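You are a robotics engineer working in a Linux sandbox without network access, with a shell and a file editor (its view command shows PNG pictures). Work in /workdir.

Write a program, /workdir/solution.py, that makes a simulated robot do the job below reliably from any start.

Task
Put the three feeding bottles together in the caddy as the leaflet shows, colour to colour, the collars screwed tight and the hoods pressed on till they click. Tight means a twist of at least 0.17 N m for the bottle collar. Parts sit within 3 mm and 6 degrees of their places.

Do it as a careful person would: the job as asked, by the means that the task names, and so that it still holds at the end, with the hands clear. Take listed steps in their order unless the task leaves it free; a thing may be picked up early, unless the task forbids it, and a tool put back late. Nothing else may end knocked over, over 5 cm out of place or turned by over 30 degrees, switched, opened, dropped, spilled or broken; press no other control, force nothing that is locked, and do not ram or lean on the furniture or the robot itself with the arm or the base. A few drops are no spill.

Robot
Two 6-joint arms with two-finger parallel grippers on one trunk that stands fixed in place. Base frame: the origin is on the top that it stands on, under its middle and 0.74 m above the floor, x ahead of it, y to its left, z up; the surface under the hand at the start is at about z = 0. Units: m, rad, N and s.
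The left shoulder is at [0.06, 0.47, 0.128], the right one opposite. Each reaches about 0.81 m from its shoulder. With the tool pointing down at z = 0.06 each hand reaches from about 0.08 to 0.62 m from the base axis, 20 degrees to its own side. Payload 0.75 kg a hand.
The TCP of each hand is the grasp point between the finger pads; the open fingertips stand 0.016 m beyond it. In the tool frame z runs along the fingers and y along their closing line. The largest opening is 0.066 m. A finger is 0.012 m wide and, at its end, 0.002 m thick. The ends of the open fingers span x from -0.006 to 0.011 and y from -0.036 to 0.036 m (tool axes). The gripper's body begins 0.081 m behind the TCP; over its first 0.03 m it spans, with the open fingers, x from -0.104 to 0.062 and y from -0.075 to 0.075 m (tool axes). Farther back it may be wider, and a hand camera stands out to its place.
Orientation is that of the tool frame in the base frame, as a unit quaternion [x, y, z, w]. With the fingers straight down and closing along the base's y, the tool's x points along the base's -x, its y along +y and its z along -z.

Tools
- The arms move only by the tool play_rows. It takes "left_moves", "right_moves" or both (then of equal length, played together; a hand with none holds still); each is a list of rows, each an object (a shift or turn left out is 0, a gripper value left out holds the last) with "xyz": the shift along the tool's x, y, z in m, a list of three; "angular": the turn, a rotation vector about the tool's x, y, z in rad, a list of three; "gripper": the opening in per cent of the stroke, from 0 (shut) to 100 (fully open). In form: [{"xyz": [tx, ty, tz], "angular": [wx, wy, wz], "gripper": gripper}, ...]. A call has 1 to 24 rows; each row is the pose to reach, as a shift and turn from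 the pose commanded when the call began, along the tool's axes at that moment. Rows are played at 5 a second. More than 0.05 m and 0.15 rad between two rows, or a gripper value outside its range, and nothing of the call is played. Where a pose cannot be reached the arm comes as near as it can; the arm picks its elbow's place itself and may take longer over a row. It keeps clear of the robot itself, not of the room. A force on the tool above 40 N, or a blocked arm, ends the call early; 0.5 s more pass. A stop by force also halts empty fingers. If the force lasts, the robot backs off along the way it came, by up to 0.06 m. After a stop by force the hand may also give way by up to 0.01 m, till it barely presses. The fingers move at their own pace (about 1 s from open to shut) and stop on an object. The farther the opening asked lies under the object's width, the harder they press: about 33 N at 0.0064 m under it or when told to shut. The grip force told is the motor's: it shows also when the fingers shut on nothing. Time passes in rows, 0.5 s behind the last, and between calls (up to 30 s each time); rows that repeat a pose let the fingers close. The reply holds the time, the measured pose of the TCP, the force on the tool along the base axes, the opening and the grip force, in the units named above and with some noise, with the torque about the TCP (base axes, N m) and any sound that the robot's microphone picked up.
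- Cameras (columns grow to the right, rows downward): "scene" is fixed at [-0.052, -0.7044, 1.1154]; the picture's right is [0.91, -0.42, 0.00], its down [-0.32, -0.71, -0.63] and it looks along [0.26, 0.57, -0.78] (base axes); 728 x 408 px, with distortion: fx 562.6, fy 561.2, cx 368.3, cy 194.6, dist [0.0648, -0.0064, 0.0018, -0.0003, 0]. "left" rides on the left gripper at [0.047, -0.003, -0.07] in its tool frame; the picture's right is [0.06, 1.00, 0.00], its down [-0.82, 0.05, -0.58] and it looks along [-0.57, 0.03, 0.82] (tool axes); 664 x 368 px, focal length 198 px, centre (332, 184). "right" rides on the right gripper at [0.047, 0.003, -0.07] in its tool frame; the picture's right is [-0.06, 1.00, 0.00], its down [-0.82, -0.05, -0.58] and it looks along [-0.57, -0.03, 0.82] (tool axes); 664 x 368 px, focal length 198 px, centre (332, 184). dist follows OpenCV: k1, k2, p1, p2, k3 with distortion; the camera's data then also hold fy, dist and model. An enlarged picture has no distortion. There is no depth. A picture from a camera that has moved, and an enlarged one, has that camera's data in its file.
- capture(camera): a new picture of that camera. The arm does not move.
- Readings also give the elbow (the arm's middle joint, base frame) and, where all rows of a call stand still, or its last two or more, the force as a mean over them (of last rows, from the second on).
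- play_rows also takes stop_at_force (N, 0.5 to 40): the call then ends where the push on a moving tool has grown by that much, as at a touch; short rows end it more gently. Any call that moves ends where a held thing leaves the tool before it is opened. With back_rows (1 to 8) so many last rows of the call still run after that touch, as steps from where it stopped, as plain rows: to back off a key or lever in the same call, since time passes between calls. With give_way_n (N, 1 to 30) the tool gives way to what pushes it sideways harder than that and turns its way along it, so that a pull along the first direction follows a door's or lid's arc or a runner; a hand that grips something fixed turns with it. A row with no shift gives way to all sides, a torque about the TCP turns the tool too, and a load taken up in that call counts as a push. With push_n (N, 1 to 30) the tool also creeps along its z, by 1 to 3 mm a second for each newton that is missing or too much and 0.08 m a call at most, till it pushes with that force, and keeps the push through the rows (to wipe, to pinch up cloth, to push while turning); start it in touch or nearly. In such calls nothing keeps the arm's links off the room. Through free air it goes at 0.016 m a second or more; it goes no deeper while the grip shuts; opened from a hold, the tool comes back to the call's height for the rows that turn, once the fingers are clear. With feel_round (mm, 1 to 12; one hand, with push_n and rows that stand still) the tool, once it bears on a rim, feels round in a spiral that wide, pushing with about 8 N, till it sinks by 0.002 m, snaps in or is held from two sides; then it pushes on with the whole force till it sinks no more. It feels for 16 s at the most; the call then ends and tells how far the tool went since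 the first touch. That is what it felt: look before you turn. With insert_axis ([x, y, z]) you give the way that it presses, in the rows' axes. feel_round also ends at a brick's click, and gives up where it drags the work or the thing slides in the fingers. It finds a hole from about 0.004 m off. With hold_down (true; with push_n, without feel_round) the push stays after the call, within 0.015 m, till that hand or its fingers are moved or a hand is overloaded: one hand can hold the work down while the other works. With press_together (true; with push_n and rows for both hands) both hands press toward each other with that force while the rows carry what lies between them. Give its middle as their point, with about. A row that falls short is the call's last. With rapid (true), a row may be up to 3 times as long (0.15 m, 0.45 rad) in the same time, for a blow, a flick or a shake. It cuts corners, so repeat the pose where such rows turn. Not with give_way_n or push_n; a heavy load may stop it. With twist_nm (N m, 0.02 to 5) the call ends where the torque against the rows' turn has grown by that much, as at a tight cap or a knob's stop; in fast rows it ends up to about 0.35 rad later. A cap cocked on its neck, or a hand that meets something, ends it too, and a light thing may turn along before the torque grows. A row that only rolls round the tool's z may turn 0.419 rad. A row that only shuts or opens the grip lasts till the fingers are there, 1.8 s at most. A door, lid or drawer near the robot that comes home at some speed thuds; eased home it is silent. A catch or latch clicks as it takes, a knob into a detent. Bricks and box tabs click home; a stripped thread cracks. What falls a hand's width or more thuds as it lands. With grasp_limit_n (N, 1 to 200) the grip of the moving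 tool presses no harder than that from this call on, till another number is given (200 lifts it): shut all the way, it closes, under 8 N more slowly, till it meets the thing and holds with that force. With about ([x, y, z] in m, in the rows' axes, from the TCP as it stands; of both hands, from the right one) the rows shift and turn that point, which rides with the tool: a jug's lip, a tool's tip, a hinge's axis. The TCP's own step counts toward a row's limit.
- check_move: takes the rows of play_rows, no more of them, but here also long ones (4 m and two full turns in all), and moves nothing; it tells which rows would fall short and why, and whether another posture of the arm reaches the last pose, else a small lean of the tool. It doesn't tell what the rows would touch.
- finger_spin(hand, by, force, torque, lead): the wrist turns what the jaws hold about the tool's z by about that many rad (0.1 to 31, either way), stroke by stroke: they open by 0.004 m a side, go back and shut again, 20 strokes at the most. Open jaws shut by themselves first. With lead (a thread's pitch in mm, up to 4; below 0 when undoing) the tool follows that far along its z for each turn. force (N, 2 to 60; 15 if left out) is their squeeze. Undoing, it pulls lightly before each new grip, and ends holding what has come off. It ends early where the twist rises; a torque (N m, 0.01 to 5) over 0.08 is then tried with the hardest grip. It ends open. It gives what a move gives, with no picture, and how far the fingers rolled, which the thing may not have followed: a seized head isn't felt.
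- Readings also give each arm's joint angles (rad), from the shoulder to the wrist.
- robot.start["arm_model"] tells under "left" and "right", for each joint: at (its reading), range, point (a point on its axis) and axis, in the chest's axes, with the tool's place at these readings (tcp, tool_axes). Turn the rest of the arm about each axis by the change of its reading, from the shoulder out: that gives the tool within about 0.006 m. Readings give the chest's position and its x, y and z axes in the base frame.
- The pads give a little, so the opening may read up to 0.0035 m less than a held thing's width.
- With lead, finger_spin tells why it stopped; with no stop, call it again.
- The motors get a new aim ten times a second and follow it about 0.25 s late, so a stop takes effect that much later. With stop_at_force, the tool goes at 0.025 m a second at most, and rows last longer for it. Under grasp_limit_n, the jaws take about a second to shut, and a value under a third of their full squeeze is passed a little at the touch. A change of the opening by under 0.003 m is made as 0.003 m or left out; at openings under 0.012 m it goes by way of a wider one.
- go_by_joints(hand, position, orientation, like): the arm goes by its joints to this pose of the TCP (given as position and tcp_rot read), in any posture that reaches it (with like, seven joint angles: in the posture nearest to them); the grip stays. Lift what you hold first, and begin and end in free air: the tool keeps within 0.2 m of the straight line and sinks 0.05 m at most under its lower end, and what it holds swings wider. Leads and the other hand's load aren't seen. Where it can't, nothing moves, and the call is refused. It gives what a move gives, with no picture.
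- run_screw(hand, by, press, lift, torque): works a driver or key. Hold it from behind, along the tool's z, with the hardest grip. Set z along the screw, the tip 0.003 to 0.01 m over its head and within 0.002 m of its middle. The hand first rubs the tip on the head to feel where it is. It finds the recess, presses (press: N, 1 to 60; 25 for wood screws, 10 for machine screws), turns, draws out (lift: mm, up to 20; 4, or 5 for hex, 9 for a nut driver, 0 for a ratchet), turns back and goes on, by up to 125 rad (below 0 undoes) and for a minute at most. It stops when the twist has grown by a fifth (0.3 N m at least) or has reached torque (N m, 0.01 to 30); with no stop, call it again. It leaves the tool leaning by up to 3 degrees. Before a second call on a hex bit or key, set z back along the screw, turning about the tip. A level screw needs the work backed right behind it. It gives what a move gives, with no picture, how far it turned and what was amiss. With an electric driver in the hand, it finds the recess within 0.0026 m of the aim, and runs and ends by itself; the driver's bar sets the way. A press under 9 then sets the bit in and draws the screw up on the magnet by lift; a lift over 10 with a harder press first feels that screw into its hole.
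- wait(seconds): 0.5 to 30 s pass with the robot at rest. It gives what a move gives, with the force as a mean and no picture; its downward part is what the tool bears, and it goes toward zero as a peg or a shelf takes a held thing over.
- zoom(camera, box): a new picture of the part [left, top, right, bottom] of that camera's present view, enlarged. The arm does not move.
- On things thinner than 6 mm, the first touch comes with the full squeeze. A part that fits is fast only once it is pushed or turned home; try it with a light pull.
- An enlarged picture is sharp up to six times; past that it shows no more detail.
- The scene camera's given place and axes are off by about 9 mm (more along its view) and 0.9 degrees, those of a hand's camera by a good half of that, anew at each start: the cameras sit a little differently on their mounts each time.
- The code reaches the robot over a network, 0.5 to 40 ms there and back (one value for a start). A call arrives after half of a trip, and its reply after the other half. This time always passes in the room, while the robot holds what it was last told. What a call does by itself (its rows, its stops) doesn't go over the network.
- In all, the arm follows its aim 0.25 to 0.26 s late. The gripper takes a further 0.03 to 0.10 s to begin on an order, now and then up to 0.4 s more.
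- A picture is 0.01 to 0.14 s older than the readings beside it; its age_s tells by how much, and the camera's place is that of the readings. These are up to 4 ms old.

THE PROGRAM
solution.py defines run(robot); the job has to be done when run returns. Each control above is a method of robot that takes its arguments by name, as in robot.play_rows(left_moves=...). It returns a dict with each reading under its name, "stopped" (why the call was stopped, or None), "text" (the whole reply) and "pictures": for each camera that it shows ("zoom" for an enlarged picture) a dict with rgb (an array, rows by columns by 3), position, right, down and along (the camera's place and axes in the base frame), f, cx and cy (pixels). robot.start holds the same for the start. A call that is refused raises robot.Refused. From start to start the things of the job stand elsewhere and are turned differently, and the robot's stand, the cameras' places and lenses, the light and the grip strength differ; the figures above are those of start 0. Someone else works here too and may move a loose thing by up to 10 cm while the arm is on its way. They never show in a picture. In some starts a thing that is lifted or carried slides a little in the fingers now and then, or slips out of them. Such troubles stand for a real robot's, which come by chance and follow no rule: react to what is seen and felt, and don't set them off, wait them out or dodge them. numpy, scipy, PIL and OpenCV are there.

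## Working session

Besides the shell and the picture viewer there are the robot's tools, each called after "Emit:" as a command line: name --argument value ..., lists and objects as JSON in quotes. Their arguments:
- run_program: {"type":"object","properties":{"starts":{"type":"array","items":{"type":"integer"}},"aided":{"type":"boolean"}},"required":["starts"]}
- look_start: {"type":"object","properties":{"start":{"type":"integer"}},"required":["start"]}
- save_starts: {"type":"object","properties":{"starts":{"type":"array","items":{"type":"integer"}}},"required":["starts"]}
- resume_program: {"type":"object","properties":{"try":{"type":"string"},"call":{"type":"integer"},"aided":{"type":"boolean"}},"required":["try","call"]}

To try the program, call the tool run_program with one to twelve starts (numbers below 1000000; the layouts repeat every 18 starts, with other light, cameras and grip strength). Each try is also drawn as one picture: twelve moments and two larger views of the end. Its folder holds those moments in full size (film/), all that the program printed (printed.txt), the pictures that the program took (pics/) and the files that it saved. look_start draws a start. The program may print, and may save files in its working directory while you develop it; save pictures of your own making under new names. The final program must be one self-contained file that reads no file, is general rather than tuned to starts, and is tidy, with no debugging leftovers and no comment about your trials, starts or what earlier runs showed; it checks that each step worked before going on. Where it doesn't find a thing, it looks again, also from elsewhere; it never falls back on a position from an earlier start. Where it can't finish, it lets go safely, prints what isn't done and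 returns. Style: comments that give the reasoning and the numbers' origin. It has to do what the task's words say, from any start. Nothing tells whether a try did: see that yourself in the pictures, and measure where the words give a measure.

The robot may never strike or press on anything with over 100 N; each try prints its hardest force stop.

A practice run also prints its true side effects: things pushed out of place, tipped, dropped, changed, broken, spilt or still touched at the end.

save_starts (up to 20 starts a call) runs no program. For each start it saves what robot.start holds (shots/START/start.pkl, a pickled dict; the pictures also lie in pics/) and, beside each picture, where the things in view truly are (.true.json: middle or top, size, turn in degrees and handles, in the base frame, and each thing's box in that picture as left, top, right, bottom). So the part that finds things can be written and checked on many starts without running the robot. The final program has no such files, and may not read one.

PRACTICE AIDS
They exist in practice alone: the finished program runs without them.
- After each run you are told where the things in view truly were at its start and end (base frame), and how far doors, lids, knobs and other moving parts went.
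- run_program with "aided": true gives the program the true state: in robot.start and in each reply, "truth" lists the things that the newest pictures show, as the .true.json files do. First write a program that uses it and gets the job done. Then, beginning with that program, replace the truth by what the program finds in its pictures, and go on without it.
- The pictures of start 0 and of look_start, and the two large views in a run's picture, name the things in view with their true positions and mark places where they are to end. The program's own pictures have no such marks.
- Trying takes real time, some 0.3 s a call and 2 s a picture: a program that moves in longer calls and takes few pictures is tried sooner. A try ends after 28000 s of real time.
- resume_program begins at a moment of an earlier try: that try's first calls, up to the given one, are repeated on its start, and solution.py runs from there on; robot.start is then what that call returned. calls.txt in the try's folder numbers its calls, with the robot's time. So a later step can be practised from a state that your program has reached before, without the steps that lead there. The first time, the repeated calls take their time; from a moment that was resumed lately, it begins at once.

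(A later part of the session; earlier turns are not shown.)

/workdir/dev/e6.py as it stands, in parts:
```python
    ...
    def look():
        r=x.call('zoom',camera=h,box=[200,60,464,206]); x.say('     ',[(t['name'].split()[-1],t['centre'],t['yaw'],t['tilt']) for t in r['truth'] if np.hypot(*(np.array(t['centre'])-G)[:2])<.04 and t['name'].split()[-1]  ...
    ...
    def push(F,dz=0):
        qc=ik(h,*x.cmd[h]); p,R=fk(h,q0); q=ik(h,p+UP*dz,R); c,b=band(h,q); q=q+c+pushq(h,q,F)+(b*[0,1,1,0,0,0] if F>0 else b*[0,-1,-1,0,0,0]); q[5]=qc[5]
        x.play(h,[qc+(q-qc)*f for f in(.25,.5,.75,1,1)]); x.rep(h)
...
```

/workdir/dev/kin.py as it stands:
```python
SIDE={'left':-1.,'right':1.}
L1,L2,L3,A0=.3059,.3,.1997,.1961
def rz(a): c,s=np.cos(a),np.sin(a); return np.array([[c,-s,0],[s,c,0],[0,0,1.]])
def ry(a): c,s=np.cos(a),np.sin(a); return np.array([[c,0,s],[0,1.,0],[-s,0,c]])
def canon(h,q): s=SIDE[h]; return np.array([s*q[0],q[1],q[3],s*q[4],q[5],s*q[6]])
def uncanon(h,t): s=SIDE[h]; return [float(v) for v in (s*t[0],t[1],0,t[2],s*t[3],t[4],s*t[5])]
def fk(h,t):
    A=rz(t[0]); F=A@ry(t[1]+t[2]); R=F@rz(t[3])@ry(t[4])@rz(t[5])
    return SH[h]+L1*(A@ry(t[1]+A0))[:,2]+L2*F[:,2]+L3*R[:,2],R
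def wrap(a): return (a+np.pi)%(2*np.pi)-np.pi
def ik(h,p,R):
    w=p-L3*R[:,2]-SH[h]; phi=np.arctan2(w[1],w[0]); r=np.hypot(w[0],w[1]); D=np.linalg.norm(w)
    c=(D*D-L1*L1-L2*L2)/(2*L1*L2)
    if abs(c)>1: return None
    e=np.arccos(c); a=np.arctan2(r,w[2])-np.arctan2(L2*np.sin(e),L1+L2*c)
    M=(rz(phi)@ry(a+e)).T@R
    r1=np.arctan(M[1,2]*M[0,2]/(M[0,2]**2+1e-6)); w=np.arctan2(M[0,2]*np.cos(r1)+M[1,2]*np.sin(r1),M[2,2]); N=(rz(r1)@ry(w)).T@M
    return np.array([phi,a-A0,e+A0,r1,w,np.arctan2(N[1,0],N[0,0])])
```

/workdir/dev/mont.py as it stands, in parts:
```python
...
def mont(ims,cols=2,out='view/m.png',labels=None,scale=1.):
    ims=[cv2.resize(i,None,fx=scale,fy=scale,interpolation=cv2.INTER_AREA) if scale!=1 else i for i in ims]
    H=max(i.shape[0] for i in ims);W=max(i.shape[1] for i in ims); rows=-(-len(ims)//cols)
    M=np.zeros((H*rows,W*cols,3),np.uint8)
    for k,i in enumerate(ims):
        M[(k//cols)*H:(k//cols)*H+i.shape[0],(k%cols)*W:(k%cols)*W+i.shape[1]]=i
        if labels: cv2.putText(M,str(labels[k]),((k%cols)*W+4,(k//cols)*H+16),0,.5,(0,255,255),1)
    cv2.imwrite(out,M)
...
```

View /workdir/view/m.png

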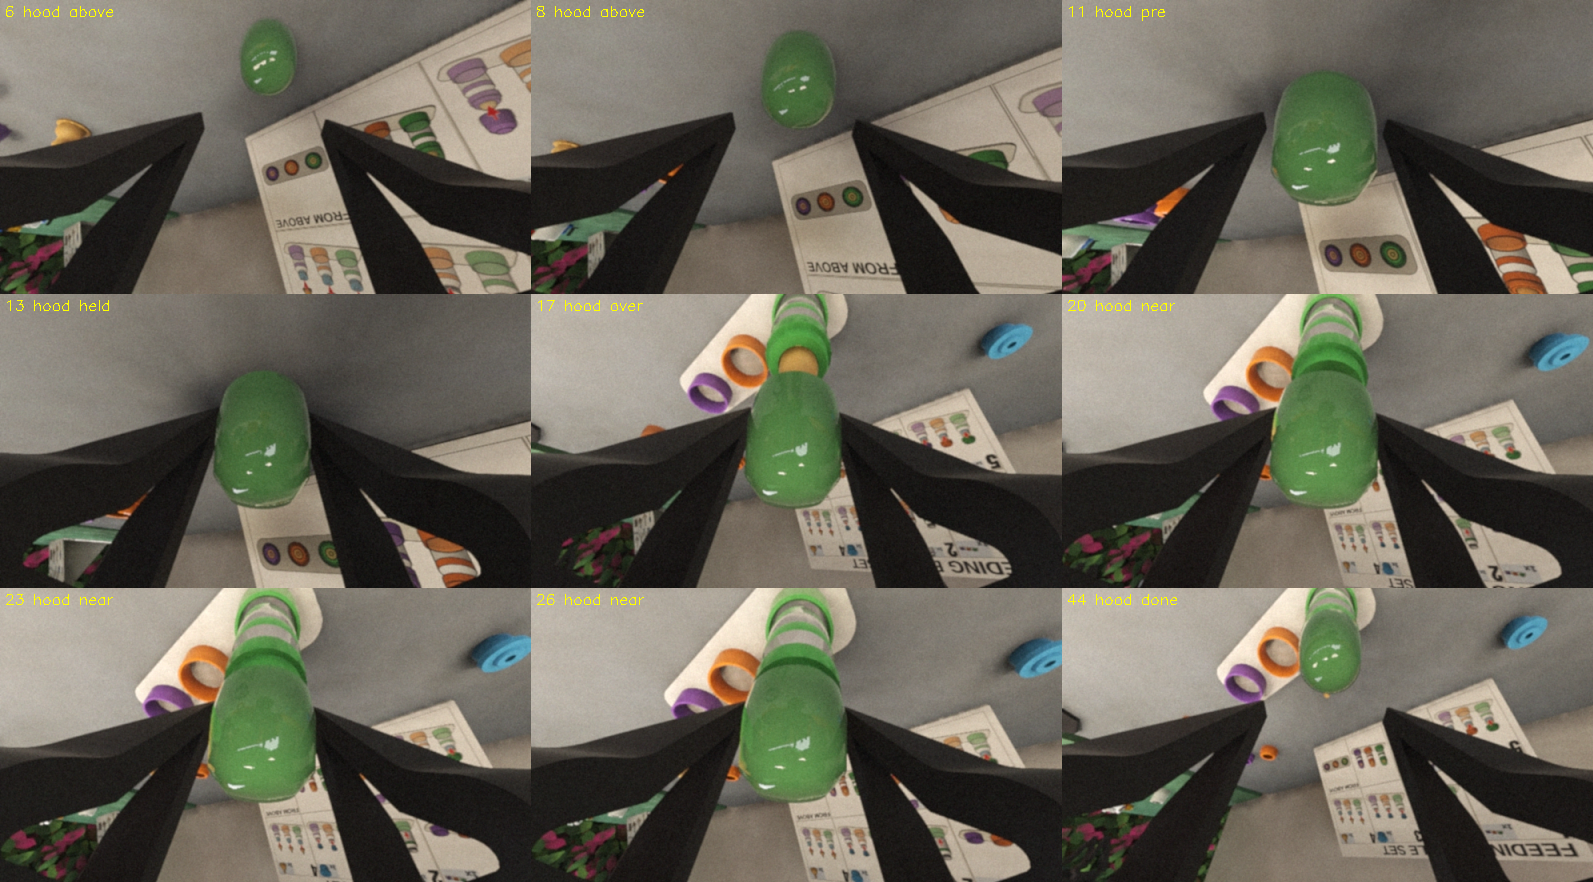

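```bash
cd /workdir && python3 - <<'EOF'
import pickle,numpy as np,cv2,sys
sys.path.insert(0,'dev'); from mont import mont
T=pickle.load(open('truth18.pkl','rb')); names=set(); ims=[]
for s in range(18):
    im=np.full((300,420,3),255,np.uint8); P=lambda x,y:(int(210-y*300),int(280-x*300))
    for t in T[s]:
        names.add(t['name']); x,y,z=t['centre']; k=t['name'].split()[-1]
        if k in('caddy','leaflet'):
            a=np.radians(t['yaw']); u=np.array([np.cos(a),np.sin(a)]); v=np.array([-u[1],u[0]]); 
            pts=[P(*(np.array([x,y])+i*u*t['size'][0]/2+j*v*t['size'][1]/2)) for i,j in((1,1),(1,-1),(-1,-1),(-1,1))]; cv2.polylines(im,[np.array(pts)],True,(0,0,0))
            if k=='leaflet': print(s,t['centre'],t['size'],t['yaw'],t['tilt'],t['foot_top_z'])
        else: cv2.circle(im,P(x,y),int(t['size'][0]*150),dict(bottle=(0,0,0),vent=(255,100,0),teat=(0,180,255),collar=(0,160,0),hood=(200,0,200)).get(k,(0,0,255)),-1)
    cv2.circle(im,P(0,0),13,(100,100,100),1)
    for y in(.47,-.47): cv2.circle(im,P(.06,y),int(.6*300),(200,200,200),1); cv2.circle(im,P(.06,y),30,(100,100,100),1)
    ims.append(im[:,30:390])
print(names); mont(ims,5,labels=list(range(18)))
EOF
```

```text
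{'bottle collar', 'bottle caddy', 'bottle hood', 'bottle teat', 'vented feeding bottle', 'bottle vent'}
```

View /workdir/view/m.png

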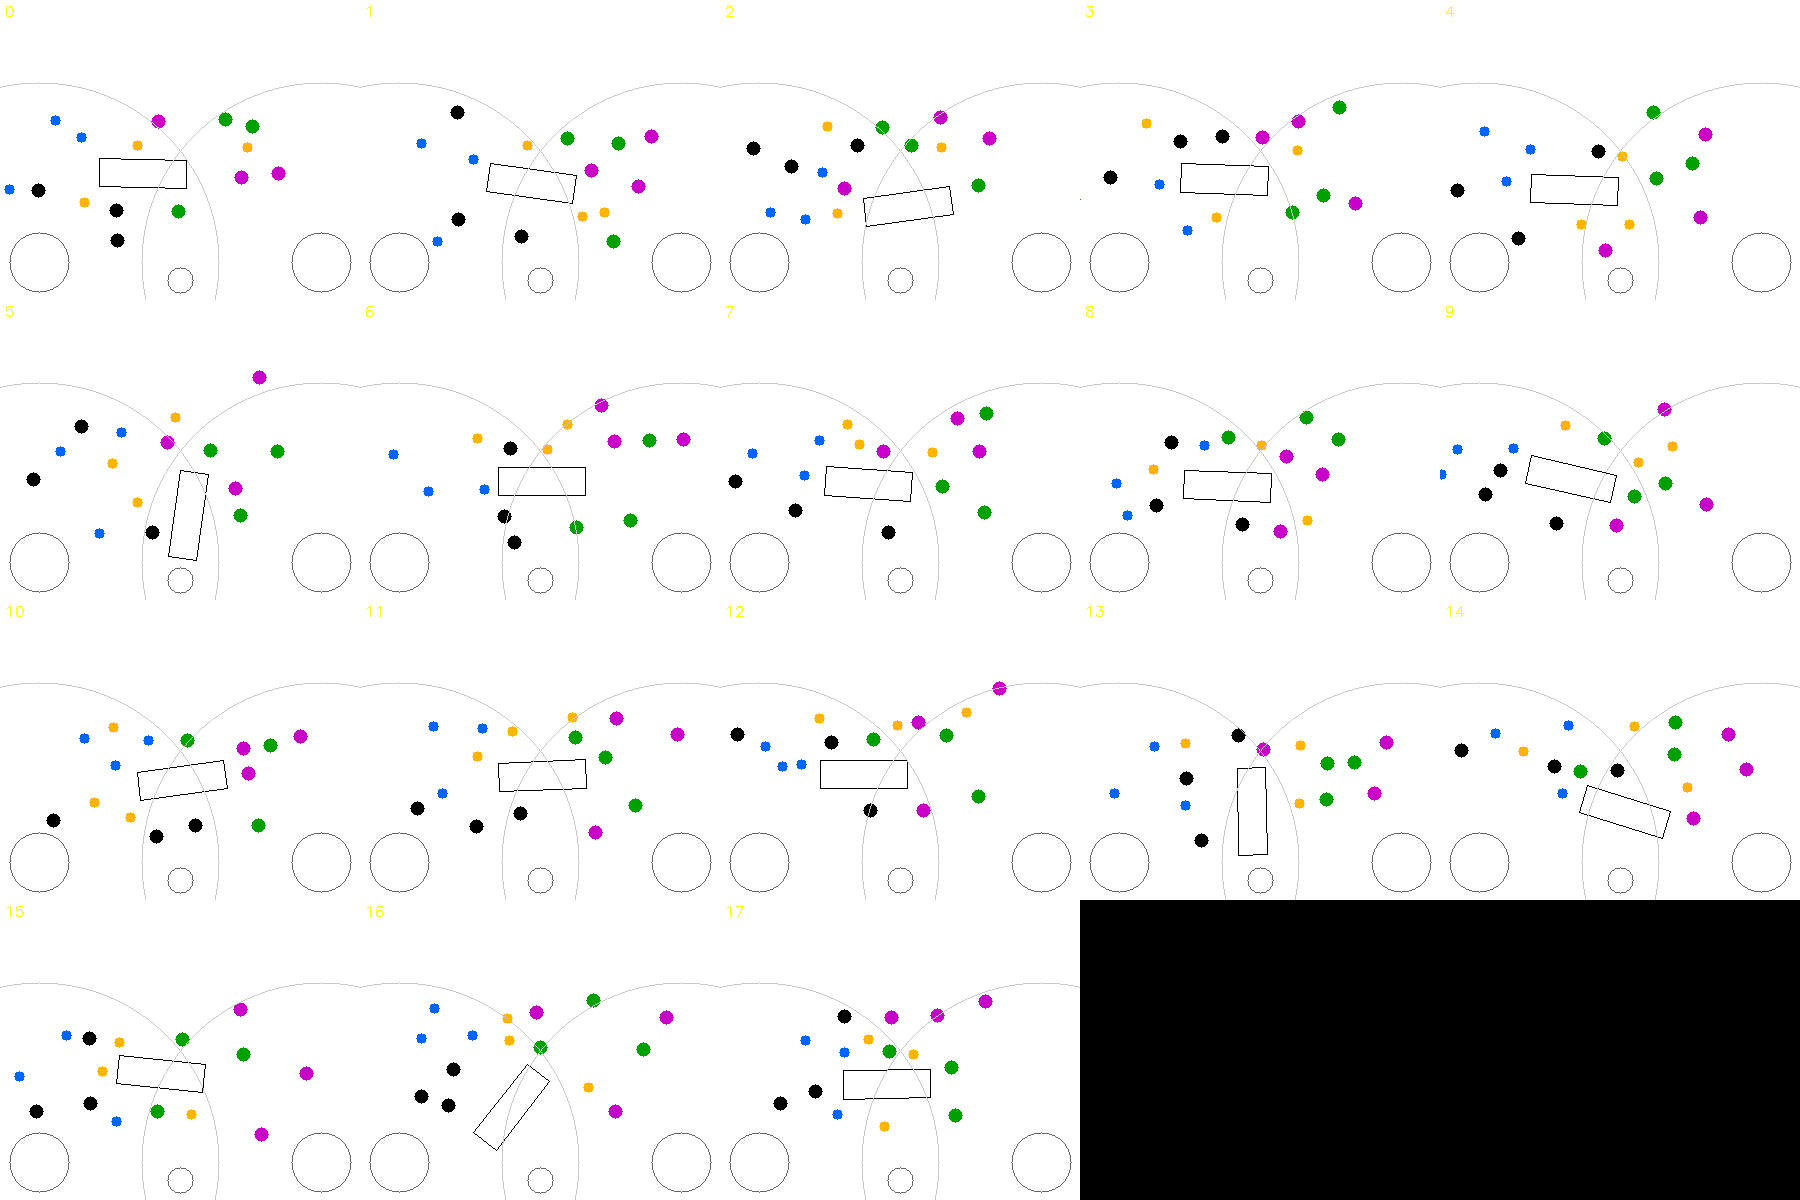

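```bash
cd /workdir && python3 - <<'EOF'
import pickle,numpy as np,cv2,sys
sys.path.insert(0,'dev'); from mont import mont
ims=[]
for s in range(18):
    p=pickle.load(open(f'shots/{s}/start.pkl','rb'))['pictures']['scene']; im=np.ascontiguousarray(np.array(p['rgb'])[...,::-1])
    R=np.column_stack([p['right'],p['down'],p['along']]); pr=lambda P:(lambda Q:tuple((Q[:2]/Q[2]*p['f']+[p['cx'],p['cy']]).astype(int).tolist()))((np.array(P)-p['position'])@R)
    for y in np.arange(-.6,.61,.1): 
        for x in (.6,.7): cv2.circle(im,pr([x,y,0]),2,(0,0,255) if abs(y)>.01 else (255,0,0),-1)
    ims.append(im)
mont(ims,4,labels=list(range(18)),scale=.66)
EOF
```

```text
(no output)
```

View /workdir/view/m.png

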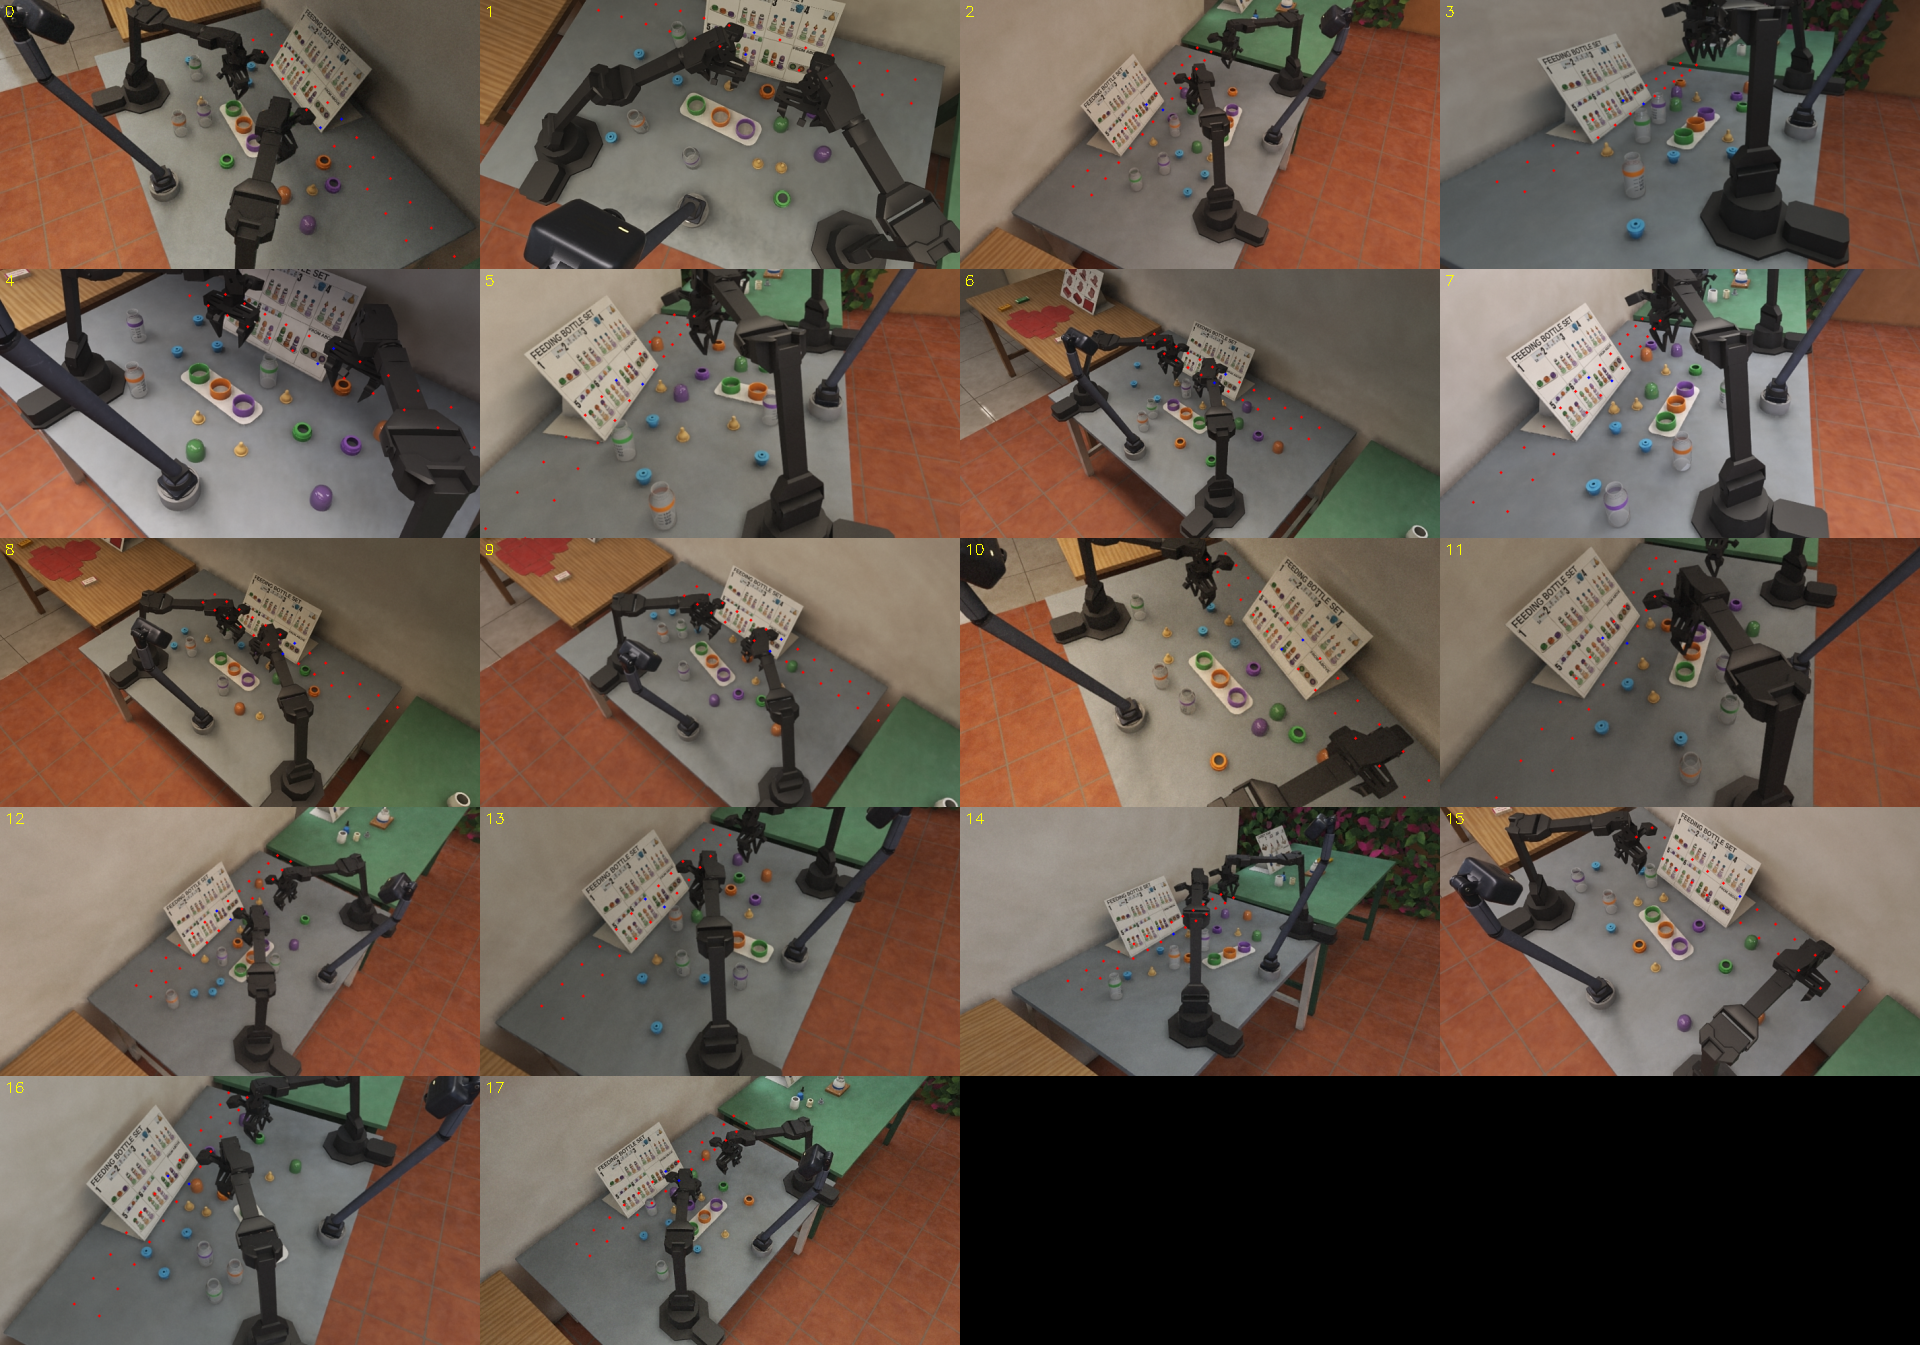

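```bash
cd /workdir && ls /tmp/*.pkl; python3 dev/fit3.py none; cat start0/pics/000_left.json | tr -d ' \n'; echo; python3 - <<'EOF'
import pickle,numpy as np
exec(open('dev/xlib.py').read()); exec(open('dev/kin.py').read())
np.set_printoptions(suppress=True,precision=4,linewidth=200)
for h in('left','right'):
    A=[]
    for s in range(18):
        d=pickle.load(open(f'shots/{s}/start.pkl','rb')); p,R=fk(h,canon(h,d[h+'_joint angles'])); c=d['pictures'][h]
        A.append(np.r_[R.T@(c['position']-p),Rot.from_matrix(R.T@np.column_stack([c['right'],c['down'],c['along']])).as_rotvec(),c['f'],c['cx'],c['cy'],c['rgb'].shape[:2],(p-d[h+'_position'])*1e3,p])
    A=np.array(A); print(h,A.mean(0),'\n',A.std(0))
print([ (pickle.load(open(f'shots/{s}/start.pkl','rb'))['pictures']['scene']['rgb'].shape) for s in range(3)])
EOF
```

```text
/tmp/D.pkl
/tmp/V.pkl
/tmp/V2.pkl
left om 28 rms mm [0.8  0.87 0.9 ] deg [0.13 0.16 0.06]
     [ -0.76  -5.28  10.49  -9.66 -25.3   83.27] | [-2.64  1.04  5.78  1.53 -5.55 -4.71]
left omg 28 rms mm [0.73 0.91 0.75] deg [0.12 0.17 0.06]
     [ -0.64 -12.06  13.35  -9.62 -24.68  82.87] | [-2.91  0.99  6.28  1.51 -4.94 -4.2 ] | [ 0.    0.59 -0.44 18.93  2.31 -0.  ]
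left omb 28 rms mm [0.8  0.87 0.84] deg [0.14 0.15 0.06]
     [ -0.72  -5.53  11.46  -9.54 -25.97  83.22] | [-2.7   0.99  5.63  1.7  -5.49 -4.64] | [-0.16  0.02 -0.79 -0.05  0.2  -0.3 ]
left omgb 28 rms mm [0.75 0.89 0.7 ] deg [0.12 0.16 0.06]
     [ -0.64 -12.29  15.81  -9.54 -24.8   82.89] | [-2.91  0.96  6.3   1.6  -5.01 -4.22] | [ 0.    0.6  -0.88 20.99  4.44 -0.  ] | [-0.15 -0.42 -0.57  0.14  0.42 -0.31]
left omgbc 28 rms mm [0.84 0.77 0.47] deg [0.12 0.14 0.08]
     [ -1.3  -20.54  42.09  -6.28 -38.28  81.14] | [-3.14  0.89  6.83  1.74 -5.08 -3.67] | [ 0.    1.34 -5.33  2.8  11.89 -0.  ] | [-0.45 -0.13 -0.1   0.2   0.58 -0.57] | [  2.23 -10.49  -2.88 -28.14  13.37   0.84] | [ 3.25  2.62  5.43 -3.09  7.42  1.51]
left omgbf 28 rms mm [0.74 0.87 0.68] deg [0.12 0.17 0.06]
     [ -0.65 -12.17  15.91  -9.6  -24.94  82.9 ] | [-2.92  0.96  6.23  1.65 -5.01 -4.24] | [ 0.    0.58 -0.87 20.53  4.4  -0.  ] | [-0.18 -0.51 -0.35  0.46  0.36 -0.26] | [-0.18 -0.12  0.22 -1.93 -0.29  3.04]
right om 28 rms mm [0.8  0.58 0.55] deg [0.1  0.11 0.1 ]
     [ -8.81  -1.85   3.2   17.91   3.93 -17.21] | [  0.76   0.14  -3.16  -7.19 -14.39  -0.19]
right omg 28 rms mm [0.78 0.61 0.51] deg [0.09 0.1  0.09]
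     [ -8.83  -6.24   3.    17.88   4.28 -16.66] | [  0.59   0.13  -2.71  -7.2  -14.23  -0.75] | [ 0.    0.36  0.09 -0.6   5.71  0.  ]
right omb 28 rms mm [0.75 0.55 0.51] deg [0.1  0.11 0.1 ]
     [ -8.9   -2.15   3.72  18.02   3.79 -16.68] | [  0.67   0.13  -3.18  -7.15 -14.44  -0.92] | [ 0.57  0.16 -0.3   0.11  0.02  0.01]
right omgb 28 rms mm [0.72 0.58 0.5 ] deg [0.09 0.1  0.1 ]
     [ -8.92  -6.15   3.38  17.97   4.12 -16.26] | [  0.53   0.13  -2.72  -7.18 -14.34  -1.34] | [ 0.    0.33  0.07 -1.02  7.79  0.  ] | [ 0.58 -0.08 -0.31  0.08  0.49  0.02]
right omgbc 28 rms mm [0.64 0.54 0.5 ] deg [0.09 0.09 0.1 ]
     [-17.7    3.57   4.5   15.85   6.42 -16.67] | [  0.57   0.17  -3.13  -7.44 -14.31  -1.13] | [ 0.    0.17 -1.06  0.89  9.93  0.  ] | [ 0.36  0.11  0.02 -0.02  0.56  0.18] | [ 7.03 -2.47  6.3   4.44 -3.67 -0.32] | [ 5.73 -8.07  2.32  1.81 -3.05  0.4 ]
right omgbf 28 rms mm [0.72 0.59 0.47] deg [0.09 0.1  0.1 ]
     [ -8.92  -5.96   3.89  17.96   4.29 -16.29] | [  0.58   0.13  -2.71  -7.14 -14.35  -1.29] | [ 0.    0.32 -0.08 -1.97  7.93  0.  ] | [ 0.57 -0.14 -0.21  0.08  0.43 -0.  ] | [-0.16  0.1   0.1   0.72 -0.16 -1.4 ]
{"position":[0.2812,0.1304,0.2836],"right":[-0.0598,0.9982,0.0128],"down":[0.8212,0.042,0.5691],"along":[0.5675,0.0445,-0.8221],"f":198.1,"cx":332.0,"cy":184.0,"age_s":0.029}
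left [  0.0475  -0.0029  -0.0693  -0.4908  -0.4626   1.4586 198.1    332.     184.     368.     664.      -0.0388   0.0555   0.018    0.3312   0.1382   0.2339] 
 [0.0009 0.0007 0.0005 0.0012 0.0014 0.0016 0.     0.     0.     0.     0.     0.3064 0.2807 0.3819 0.0155 0.0453 0.0234]
right [  0.047    0.003   -0.0699  -0.4698  -0.499    1.5748 198.1    332.     184.     368.     664.       0.1248  -0.0078  -0.0311   0.3327  -0.191    0.2417] 
 [0.0011 0.0008 0.0007 0.0014 0.0008 0.0013 0.     0.     0.     0.     0.     0.2534 0.2227 0.2828 0.0356 0.1057 0.0293]
[(408, 728, 3), (408, 728, 3), (408, 728, 3)]
```

```bash
cd /workdir && df -h . /tmp | tail -2; ls runs/012_start0/pics | head; du -sh runs; head -3 runs/012_start0/calls.txt; python3 - <<'EOF'
import pickle,numpy as np,cv2,glob
L=pickle.load(open('runs/012_start0/log.pkl','rb')); fs=sorted(glob.glob('runs/012_start0/pics/*.png')); print(len(fs),sum(1 for e in L if e[3]))
e=[e for e in L if e[3]][0]; a=list(e[3].values())[0]['rgb']; print([(f[-14:],np.abs(cv2.imread(f)[...,::-1].astype(int)-a).max()) for f in fs[:4] if cv2.imread(f).shape==a.shape]); print(e[2].keys()); print(L[2][2].keys()); print([e[2] for e in L if 'heard' in e[2]['text']][0].keys())
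import scipy; print(np.__version__,cv2.__version__,scipy.__version__)
EOF
```

```text
/dev/vda        252G  2.9G   79G   4% /
/dev/vda        252G  2.9G   79G   4% /
151_left.json
151_left.png
153_left.json
153_left.png
155_left.json
155_left.png
159_left.json
159_left.png
161_left.json
161_left.png
245M	runs
1 0.8 s go_by_joints
2 1.6 s go_by_joints
3 6.0 s play_rows
18 18
[('s/151_left.png', np.int64(0)), ('s/153_left.png', np.int64(151)), ('s/155_left.png', np.int64(153)), ('s/159_left.png', np.int64(171))]
dict_keys(['stopped', 'text', 'taken', 'truth'])
dict_keys(['stopped', 'text', 'clock', 'left_position', 'left_tcp_rot', 'left_wrist_force', 'left_moment', 'left_finger_gap', 'left_grasp_force', 'left_joint angles', 'left_elbow', 'right_position', 'right_tcp_rot', 'right_wrist_force', 'right_moment', 'right_finger_gap', 'right_grasp_force', 'right_joint angles', 'right_elbow', "left joints allow a turn about the tool's z of", 'chest position', 'chest axes', 'truth'])
dict_keys(['stopped', 'text', 'clock', 'left_position', 'left_tcp_rot', 'left_wrist_force', 'left_mean force', 'left_moment', 'left_finger_gap', 'left_grasp_force', 'left_joint angles', 'left_elbow', 'right_position', 'right_tcp_rot', 'right_wrist_force', 'right_mean force', 'right_moment', 'right_finger_gap', 'right_grasp_force', 'right_joint angles', 'right_elbow', "left joints allow a turn about the tool's z of", 'chest position', 'chest axes', 'heard', 'truth'])
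2.3.5 4.12.0 1.16.1
```

```bash
mkdir -p /workdir/src && cd /workdir && cat > src/a_arm.py <<'EOF'
import cv2
import numpy as np
from scipy.spatial.transform import Rotation

UP = np.array([0., 0., 1.])
HANDS = ('left', 'right')


class Snag(Exception):
    """A step did not go as planned; it is tried again from a new look."""


# ---------------------------------------------------------------------------------------
# Arm geometry. Lengths are from the robot's arm model. Joints are listed from the
# shoulder out, without the fixed third one, and mirrored so that both arms count alike.
# ---------------------------------------------------------------------------------------
SHOULDER = {'left': np.array([.06, .47, .128]), 'right': np.array([.06, -.47, .128])}
MIRROR = {'left': np.array([-1, 1, 1, -1, 1, -1]), 'right': np.ones(6)}
UPPER_ARM, FOREARM, TOOL, ELBOW_KINK = .3059, .3, .1997, .1961
FULL_GAP = .066


def about_z(angle):
    c, s = np.cos(angle), np.sin(angle)
    return np.array([[c, -s, 0], [s, c, 0], [0, 0, 1.]])


def about_y(angle):
    c, s = np.cos(angle), np.sin(angle)
    return np.array([[c, 0, s], [0, 1., 0], [-s, 0, c]])


def turned(vector):
    return Rotation.from_rotvec(vector).as_matrix()


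def chain(hand, q):
    """The TCP, the tool's axes, and each joint's axis and a point on that axis."""
    base = about_z(q[0])
    forearm = base @ about_y(q[1] + q[2])
    rolled = forearm @ about_z(q[3])
    axes = rolled @ about_y(q[4]) @ about_z(q[5])
    shoulder = SHOULDER[hand]
    elbow = shoulder + UPPER_ARM * (base @ about_y(q[1] + ELBOW_KINK))[:, 2]
    wrist = elbow + FOREARM * forearm[:, 2]
    hinges = np.array([UP, base[:, 1], base[:, 1], forearm[:, 2], rolled[:, 1], axes[:, 2]])
    pivots = np.array([shoulder, shoulder, elbow, wrist, wrist, wrist])
    return wrist + TOOL * axes[:, 2], axes, hinges, pivots


def joints_for(hand, tcp, axes):
    """The elbow-up joint angles for a pose of the tool; None beyond the arm's length."""
    wrist = tcp - TOOL * axes[:, 2] - SHOULDER[hand]
    cosine = (wrist @ wrist - UPPER_ARM ** 2 - FOREARM ** 2) / (2 * UPPER_ARM * FOREARM)
    if abs(cosine) > 1:
        return None
    bearing, bend = np.arctan2(wrist[1], wrist[0]), np.arccos(cosine)
    pitch = (np.arctan2(np.hypot(*wrist[:2]), wrist[2])
             - np.arctan2(FOREARM * np.sin(bend), UPPER_ARM + FOREARM * cosine))
    rest = (about_z(bearing) @ about_y(pitch + bend)).T @ axes
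    roll = np.arctan2(rest[1, 2] * rest[0, 2], rest[0, 2] ** 2 + 1e-9)
    nod = np.arctan2(rest[0, 2] * np.cos(roll) + rest[1, 2] * np.sin(roll), rest[2, 2])
    rest = (about_z(roll) @ about_y(nod)).T @ rest
    return np.array([bearing, pitch - ELBOW_KINK, bend + ELBOW_KINK, roll, nod,
                     np.arctan2(rest[1, 0], rest[0, 0])])


# A stance is [radius, bearing, height, yaw, lean]: the TCP in polar terms about the
# shoulder, the tool's heading against that bearing, and how far the fingers lean from the
# vertical along that heading. The closing line is always level, as upright parts need.
def tool_axes(heading, lean):
    return about_z(heading) @ about_y(np.pi - lean)


def stance_at(hand, point, yaw, lean):
    dx, dy = point[:2] - SHOULDER[hand][:2]
    return np.array([np.hypot(dx, dy), np.arctan2(dy, dx), point[2], yaw, lean])


def stance_pose(hand, stance):
    radius, bearing, height, yaw, lean = stance
    x, y = SHOULDER[hand][:2] + radius * np.array([np.cos(bearing), np.sin(bearing)])
    return np.array([x, y, height]), tool_axes(bearing + yaw, lean)


def stance_joints(hand, stance):
    return joints_for(hand, *stance_pose(hand, stance))


def friction_band(q):
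    """Middle and half-width (rad) of the lead, command less reading, within which each
    joint sticks. Fitted to the resting errors of slow moves; it grows with the lever."""
    tool = TOOL * (np.sin(q[1] + q[2]) * np.cos(q[4])
                   + np.cos(q[1] + q[2]) * np.sin(q[4]) * np.cos(q[3]))
    lever = (UPPER_ARM * np.sin(q[1] + ELBOW_KINK) + FOREARM * np.sin(q[1] + q[2])
             + .3 * tool - .3)
    middle = np.array([0, -13.2 - 64 * lever, -6, 0, -1.5 - 20 * tool, 0])
    width = np.array([2.5, 13.7 + 31 * lever, 7, 2.7, 3.8, 3])
    return middle / 1000, width / 1000


# N m per rad, from how far the joints give under a known push.
STIFFNESS = np.array([150., 350., 350., 30., 80., 20.])


class Arm:
    """Moves one arm in true coordinates, making up for its offsets and its friction."""

    def __init__(self, robot, hand):
        self.robot, self.hand = robot, hand
        self.offsets = np.zeros(6)    # true joint angles less the read ones
        self.command = None           # rows count from this pose
        self.load = None              # the thing between the fingers
        self.note(robot.start)

    def note(self, reply):
        angles = np.delete(reply[self.hand + '_joint angles'], 2)
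        self.reading = angles * MIRROR[self.hand]
        self.gap = reply[self.hand + '_finger_gap']
        self.moment = np.array(reply[self.hand + '_moment'])

    def pose(self):
        return chain(self.hand, self.reading + self.offsets)[:2]

    def stance(self):
        tcp, axes = self.pose()
        stance = stance_at(self.hand, tcp, 0, 0)
        level = about_z(stance[1]).T @ axes
        stance[3] = np.arctan2(-level[0, 1], level[1, 1])
        fingers = about_z(stance[3]).T @ level[:, 2]
        stance[4] = np.arctan2(fingers[0], -fingers[2])
        return stance

    def anchor(self):
        """Commands the arm to where it is, so that the commanded pose is known again."""
        self.command = chain(self.hand, self.reading + friction_band(self.reading)[0])[:2]
        like = np.insert(self.reading * MIRROR[self.hand], 2, 0)
        try:
            self.note(self.robot.go_by_joints(
                hand=self.hand, position=self.command[0].tolist(), like=like.tolist(),
                orientation=Rotation.from_matrix(self.command[1]).as_quat().tolist()))
        except self.robot.Refused:
            self.note(self.robot.wait(seconds=.5))

    def play(self, commands, gaps=None, **options):
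        """Plays joint commands as rows; gaps holds an opening or None for each."""
        origin, axes = self.command
        rows, turn = [], np.zeros(3)
        for q, gap in zip(commands, gaps or [None] * len(commands)):
            pose = chain(self.hand, q)[:2]
            last, turn = turn, Rotation.from_matrix(axes.T @ pose[1]).as_rotvec()
            if turn @ last < -4:      # past half a turn: count on in the same sense
                turn -= 2 * np.pi * turn / np.linalg.norm(turn)
            rows.append({'xyz': ((pose[0] - origin) @ axes).tolist(), 'angular': turn.tolist()})
            if gap is not None:
                rows[-1]['gripper'] = 100 * min(gap / FULL_GAP, 1)
        reply = self.robot.play_rows(**{self.hand + '_moves': rows}, **options)
        self.command = pose
        self.note(reply)
        if reply['stopped']:
            self.command = None
            raise Snag('the move was stopped: %s' % reply['stopped'])
        return reply

    def glide(self, *goals, pace=.032, rest=0, push=0., gap=None, **options):
        """Goes through the stances, easing in and out of each, at about pace metres a row.
        rest adds standing rows; push (N) leans on what lies under the tool."""
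        if self.command is None:
            self.anchor()
        stance, legs = self.stance(), []
        for goal in goals:
            legs += self.legs(stance, goal, pace)
            stance = goal
        commands, last = [], self.reading + self.offsets
        for leg in legs:
            if len(commands) + len(leg) + rest > 24:
                self.play(commands, [gap] * len(commands), **options)
                commands = []
            for q in leg:
                # Each joint is led by its friction in the way that it has to go.
                way = np.where(np.abs(q - last) > 8e-4 / len(leg), np.sign(q - last), 0)
                commands.append(self.lead(q, way, push))
                last = q
        commands += commands[-1:] * rest
        return self.play(commands, [gap] * len(commands), **options)

    def legs(self, start, goal, pace):
        """True joint angles from one stance to another, in pieces that fit into a call."""
        change = goal - start
        way = np.linalg.norm([change[0], change[1] * max(start[0], goal[0]), change[2]])
        turn = np.hypot(change[1] + change[3], change[4])
        # Easing peaks at 1.5 times the mean speed, and a row may turn by 0.15 rad.
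        count = int(np.ceil(max(way / pace, turn / .092))) + 1
        if count > 21:
            middle = (start + goal) / 2
            return self.legs(start, middle, pace) + self.legs(middle, goal, pace)
        shares = np.arange(1, count + 1) / count
        leg = [stance_joints(self.hand, start + change * s * s * (3 - 2 * s)) for s in shares]
        if any(q is None for q in leg):
            raise Snag('the way leads out of reach')
        return [leg]

    def lead(self, q, way, push=0.):
        """The command that brings the joints to the true angles q."""
        middle, width = friction_band(q)
        tcp, _, hinges, pivots = chain(self.hand, q)
        torque = -push * np.cross(hinges, tcp - pivots)[:, 2]
        return q - self.offsets + middle + way * width + torque / STIFFNESS

    def settle(self, goal, pace=.02, tolerance=8e-4):
        """Goes to a stance, and takes out what the friction has left of the error."""
        for _ in range(3):
            self.glide(goal, pace=pace)
            error = self.pose()[0] - stance_pose(self.hand, goal)[0]
            if np.linalg.norm(error * [1, 1, .5]) < tolerance:
                break

    def grip(self, gap, force=200):
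        """Opens or shuts the fingers, with the joints at ease so that they can give."""
        if self.command is None:
            self.anchor()
        ease = self.lead(self.reading + self.offsets, 0)
        return self.play([ease, ease], [None, gap], grasp_limit_n=force)
EOF
cat > dev/rec.py <<'EOF'

# ---- development recorder ----
import pickle, time, traceback
LOGF = open('log.txt', 'w')
def say(*a):
    print(*a, file=LOGF); LOGF.flush()
class Recorder:
    def __init__(s, robot):
        s.r = robot; s.Refused = robot.Refused; s.f = open('log.pkl', 'wb'); s.n = 0; s.truth = {}; s.clock = 0
        s.start = dict(robot.start)
        if 'left_position' not in s.start: s.start.update(robot.wait(seconds=.5))
        pickle.dump(('start', {}, s.start), s.f)
    def __getattr__(s, name):
        def call(**k):
            s.n += 1
            try: r = getattr(s.r, name)(**k)
            except s.Refused as e:
                pickle.dump((name, k, str(e)), s.f); say(f'#{s.n} {name} REFUSED {e}'); raise
            o = dict(r); o['pictures'] = {c: {a: b for a, b in p.items() if a != 'rgb'} for c, p in r.get('pictures', {}).items()}
            pickle.dump((name, k, o), s.f); s.f.flush(); s.last = r; s.clock = r.get('clock', s.clock)
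            if r.get('stopped') or r.get('heard'): say(f'#{s.n} {name} t={s.clock} stopped={r.get("stopped")} heard={r.get("heard")}')
            return r
        return call
EOF
cat > dev/e8.py <<'EOF'
OFF={'left':np.array([-.76,-5.28,10.49,-9.66,-25.3,83.27])*1e-3,'right':np.array([-8.81,-1.85,3.2,17.91,3.93,-17.21])*1e-3}
def run(robot):
    robot=Recorder(robot); L,R=Arm(robot,'left'),Arm(robot,'right'); L.offsets,R.offsets=OFF['left'],OFF['right']
    def at(a,p,head,lean):
        s=stance_at(a.hand,np.array(p),0,lean); s[3]=head-s[1] if head is not None else 0; return s
    def rep(a,tag): say(robot.n,tag,robot.clock,a.pose()[0].round(4),a.gap,robot.last.get(a.hand+'_grasp_force'))
    R.glide(at(R,[.3,-.19,.22],None,.6),rest=2)
    for head in(-np.pi/2+.1,0,np.pi/2-.3,):
        L.glide(at(L,[.38,.05,.22],head,0),rest=2); robot.capture(camera='right'); rep(L,'shape')
    R.glide(np.array([.3,-.3,.25,0,0]))
    S=np.array([.259,.317,0])
    L.glide(at(L,S+UP*.2,None,.25),at(L,S+UP*.07,None,.25))
    for z,force in((.024,3),(.024,6),(.024,12),(.04,4),(.04,33)):
        L.settle(at(L,S+UP*z,None,.25)); rep(L,'pre'); robot.capture(camera='left'); L.grip(0,force); rep(L,f'held {force}'); robot.capture(camera='left')
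        L.glide(at(L,S+UP*(z+.03),None,.25),rest=3); rep(L,'lifted'); robot.capture(camera='left'); L.glide(at(L,S+UP*(z+.001),None,.25),pace=.01); L.grip(.05); rep(L,'open')
    S=np.array([.341,-.204,0]); L.glide(at(L,[.259,.317,.2],None,.25)); R.glide(at(R,S+UP*.2,None,.25),at(R,S+UP*.08,None,.25))
    for z,force in((.024,5),(.024,12),(.024,200)):
        R.settle(at(R,S+UP*z,None,.25)); rep(R,'pre'); robot.capture(camera='right'); R.grip(0,force); rep(R,f'held {force}'); robot.capture(camera='right')
        R.glide(at(R,S+UP*(z+.03),None,.25),rest=3); rep(R,'lifted'); robot.capture(camera='right'); R.glide(at(R,S+UP*(z+.001),None,.25),pace=.01); R.grip(.066); rep(R,'open')
EOF
cat src/a_arm.py dev/rec.py dev/e8.py > solution.py; python3 - <<'EOF'
exec(open('/workdir/src/a_arm.py').read())
import numpy as np
def ori(az,tilt=0.):
    d=np.array([np.cos(az),np.sin(az),0.]); z=np.sin(tilt)*d+np.array([0,0,-np.cos(tilt)])
    y=np.array([-d[1],d[0],0.]); return np.column_stack([np.cross(y,z),y,z])
print(np.abs(ori(.4,.3)-tool_axes(.4,.3)).max())
s=np.array([.4,-.3,.1,1.2,.3]); q=stance_joints('left',s); print(q,chain('left',q)[0]-stance_pose('left',s)[0])
EOF
```

```text
0.0
[-0.44426913  0.16818027  1.82523924  0.32878962  1.10137763 -1.48718921] [-4.02114453e-11 -6.09362005e-11 -2.24976426e-11]
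```

Emit:
run_program --starts '[0]' --aided true

```text
start 0: the program ran to its end; ended at 107 s after 86 calls; force stops 0; side effects: none; picture: runs/013_start0/film.png
truly, at the start (base frame, m): bottle caddy middle [0.355, 0.124, 0.017], turned -91.0 degrees; vented feeding bottle middle [0.299, 0.473, 0.056], turned 53.0 degrees; bottle vent middle [0.303, 0.569, 0.016], turned -146.0 degrees; bottle teat middle [0.259, 0.317, 0.019], turned 61.0 degrees; vented feeding bottle middle [0.132, 0.209, 0.056], turned -174.0 degrees; bottle vent middle [0.533, 0.414, 0.016], turned 44.0 degrees; bottle teat middle [0.45, 0.142, 0.019], turned 94.0 degrees; vented feeding bottle middle [0.233, 0.213, 0.056], turned 45.0 degrees; bottle vent middle [0.475, 0.33, 0.016], turned 27.0 degrees; bottle teat middle [0.441, -0.225, 0.019], turned -172.0 degrees; bottle collar middle [0.23, 0.004, 0.013], turned 131.0 degrees; bottle hood middle [0.529, 0.072, 0.025], turned -20.0 degrees; bottle collar middle [0.535, -0.15, 0.013], turned 141.0 degrees; bottle hood middle [0.341, -0.204, 0.025], turned 63.0 degrees; bottle collar middle [0.511, -0.242, 0.013], turned 114.0 degrees; bottle hood middle [0.356, -0.328, 0.025], turned -66.0 degrees
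truly, at the end (base frame, m): bottle caddy middle [0.355, 0.124, 0.017], turned -91.0 degrees; vented feeding bottle middle [0.299, 0.473, 0.056], turned 53.0 degrees; bottle teat middle [0.263, 0.312, 0.019], turned 66.0 degrees; vented feeding bottle middle [0.132, 0.209, 0.056], turned -174.0 degrees; bottle vent middle [0.533, 0.414, 0.016], turned 44.0 degrees; bottle teat middle [0.45, 0.142, 0.019], turned 94.0 degrees; vented feeding bottle middle [0.233, 0.213, 0.056], turned 45.0 degrees; bottle vent middle [0.475, 0.33, 0.016], turned 27.0 degrees; bottle teat middle [0.441, -0.225, 0.019], turned -172.0 degrees; bottle collar middle [0.23, 0.004, 0.013], turned 131.0 degrees; bottle hood middle [0.529, 0.072, 0.025], turned -20.0 degrees; bottle collar middle [0.535, -0.15, 0.013], turned 141.0 degrees; bottle hood middle [0.342, -0.205, 0.025], turned 63.0 degrees; bottle collar middle [0.511, -0.242, 0.013], turned 114.0 degrees; bottle hood middle [0.356, -0.328, 0.025], turned -66.0 degrees
```

```bash
cd /workdir && d=$(ls -d runs/* | tail -1); cat $d/log.txt; ls $d/pics/*.png | xargs -n1 basename | paste -sd' '
```

```text
5 shape 9.4 [0.38   0.0492 0.2192] 0.066 None
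7 shape 13.8 [0.3803 0.0505 0.2221] 0.066 None
9 shape 17.8 [0.3798 0.0512 0.2212] 0.066 None
14 pre 31.0 [0.2586 0.3175 0.0232] 0.066 0.0
16 held 3 34.5 [0.2591 0.3181 0.0232] 0.0262 8.4
18 lifted 36.1 [0.2593 0.3175 0.0535] 0.0242 4.3
21 open 38.9 [0.2628 0.3178 0.0252] 0.0497 0.0
24 pre 41.7 [0.2595 0.3175 0.0235] 0.0497 0.0
26 held 6 44.8 [0.2601 0.3176 0.0238] 0.024 4.5
28 lifted 46.4 [0.2591 0.3161 0.0519] 0.024 4.7
31 open 49.1 [0.2593 0.3164 0.0263] 0.0499 0.2
33 pre 51.0 [0.2587 0.3172 0.0241] 0.0499 0.0
35 held 12 53.6 [0.2588 0.3177 0.0236] 0.024 7.7
37 lifted 55.2 [0.2582 0.316  0.0541] 0.0214 10.0
40 open 58.0 [0.259  0.3145 0.0253] 0.0502 0.0
43 pre 60.8 [0.259  0.3163 0.0392] 0.0502 0.1
45 held 4 64.9 [0.2595 0.3162 0.0396] 0.0091 3.9
47 lifted 66.5 [0.2595 0.3192 0.0699] 0.0096 4.3
50 open 69.4 [0.2595 0.3181 0.0406] 0.0499 0.1
51 pre 70.4 [0.2594 0.3171 0.04  ] 0.0499 0.0
53 held 33 71.9 [0.2591 0.317  0.0395] 0.0067 33.3
55 lifted 73.5 [0.2579 0.3175 0.0685] 0.0067 32.9
58 open 76.4 [0.2598 0.3163 0.0406] 0.0499 0.1
63 pre 86.0 [ 0.3409 -0.205   0.0224] 0.066 0.2
65 held 5 88.7 [ 0.3405 -0.2046  0.0224] 0.0499 5.6
67 lifted 90.2 [ 0.3429 -0.2035  0.0525] 0.0499 5.0
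70 open 92.8 [ 0.3404 -0.2037  0.0242] 0.066 0.0
71 pre 93.7 [ 0.3411 -0.2042  0.0248] 0.066 0.0
73 held 12 95.7 [ 0.3413 -0.2038  0.0252] 0.0492 8.3
75 lifted 97.3 [ 0.3419 -0.2034  0.0532] 0.0485 9.8
78 open 99.8 [ 0.3418 -0.2038  0.0251] 0.0655 0.0
79 pre 100.7 [ 0.3412 -0.2033  0.0235] 0.0655 0.2
81 held 200 102.4 [ 0.343  -0.2024  0.024 ] 0.0454 32.2
83 lifted 104.0 [ 0.3417 -0.2029  0.0539] 0.0454 31.7
86 open 106.7 [ 0.3418 -0.2046  0.0259] 0.066 0.0
000_left.png 000_right.png 000_scene.png 006_right.png 009_right.png 011_right.png 019_left.png 022_left.png 024_left.png 031_left.png 034_left.png 036_left.png 042_left.png 044_left.png 047_left.png 054_left.png 056_left.png 059_left.png 063_left.png 066_left.png 068_left.png 078_right.png 080_right.png 083_right.png 087_right.png 090_right.png 092_right.png 097_right.png 099_right.png 101_right.png
```

```bash
cd /workdir && d=runs/013_start0/pics; python3 - <<'EOF'
import cv2,numpy as np,sys
sys.path.insert(0,'dev'); from mont import mont
d='runs/013_start0/pics/'; g=lambda f:(255*(cv2.imread(d+f)/255.)**.65).astype(np.uint8)
ims=[cv2.resize(g(f'{n}_right.png')[60:368,182:482],None,fx=1.8,fy=1.8,interpolation=cv2.INTER_CUBIC) for n in('006','009','011')]
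ims+= [np.hstack([cv2.resize(g(f)[90:370-0,262:402][:277],None,fx=1.9,fy=2,interpolation=cv2.INTER_CUBIC) for f in fs]) for fs in (('019_left.png','024_left.png'),('047_left.png','059_left.png'),('083_right.png','101_right.png'))]
mont(ims,3)
EOF
```

```text
(no output)
```

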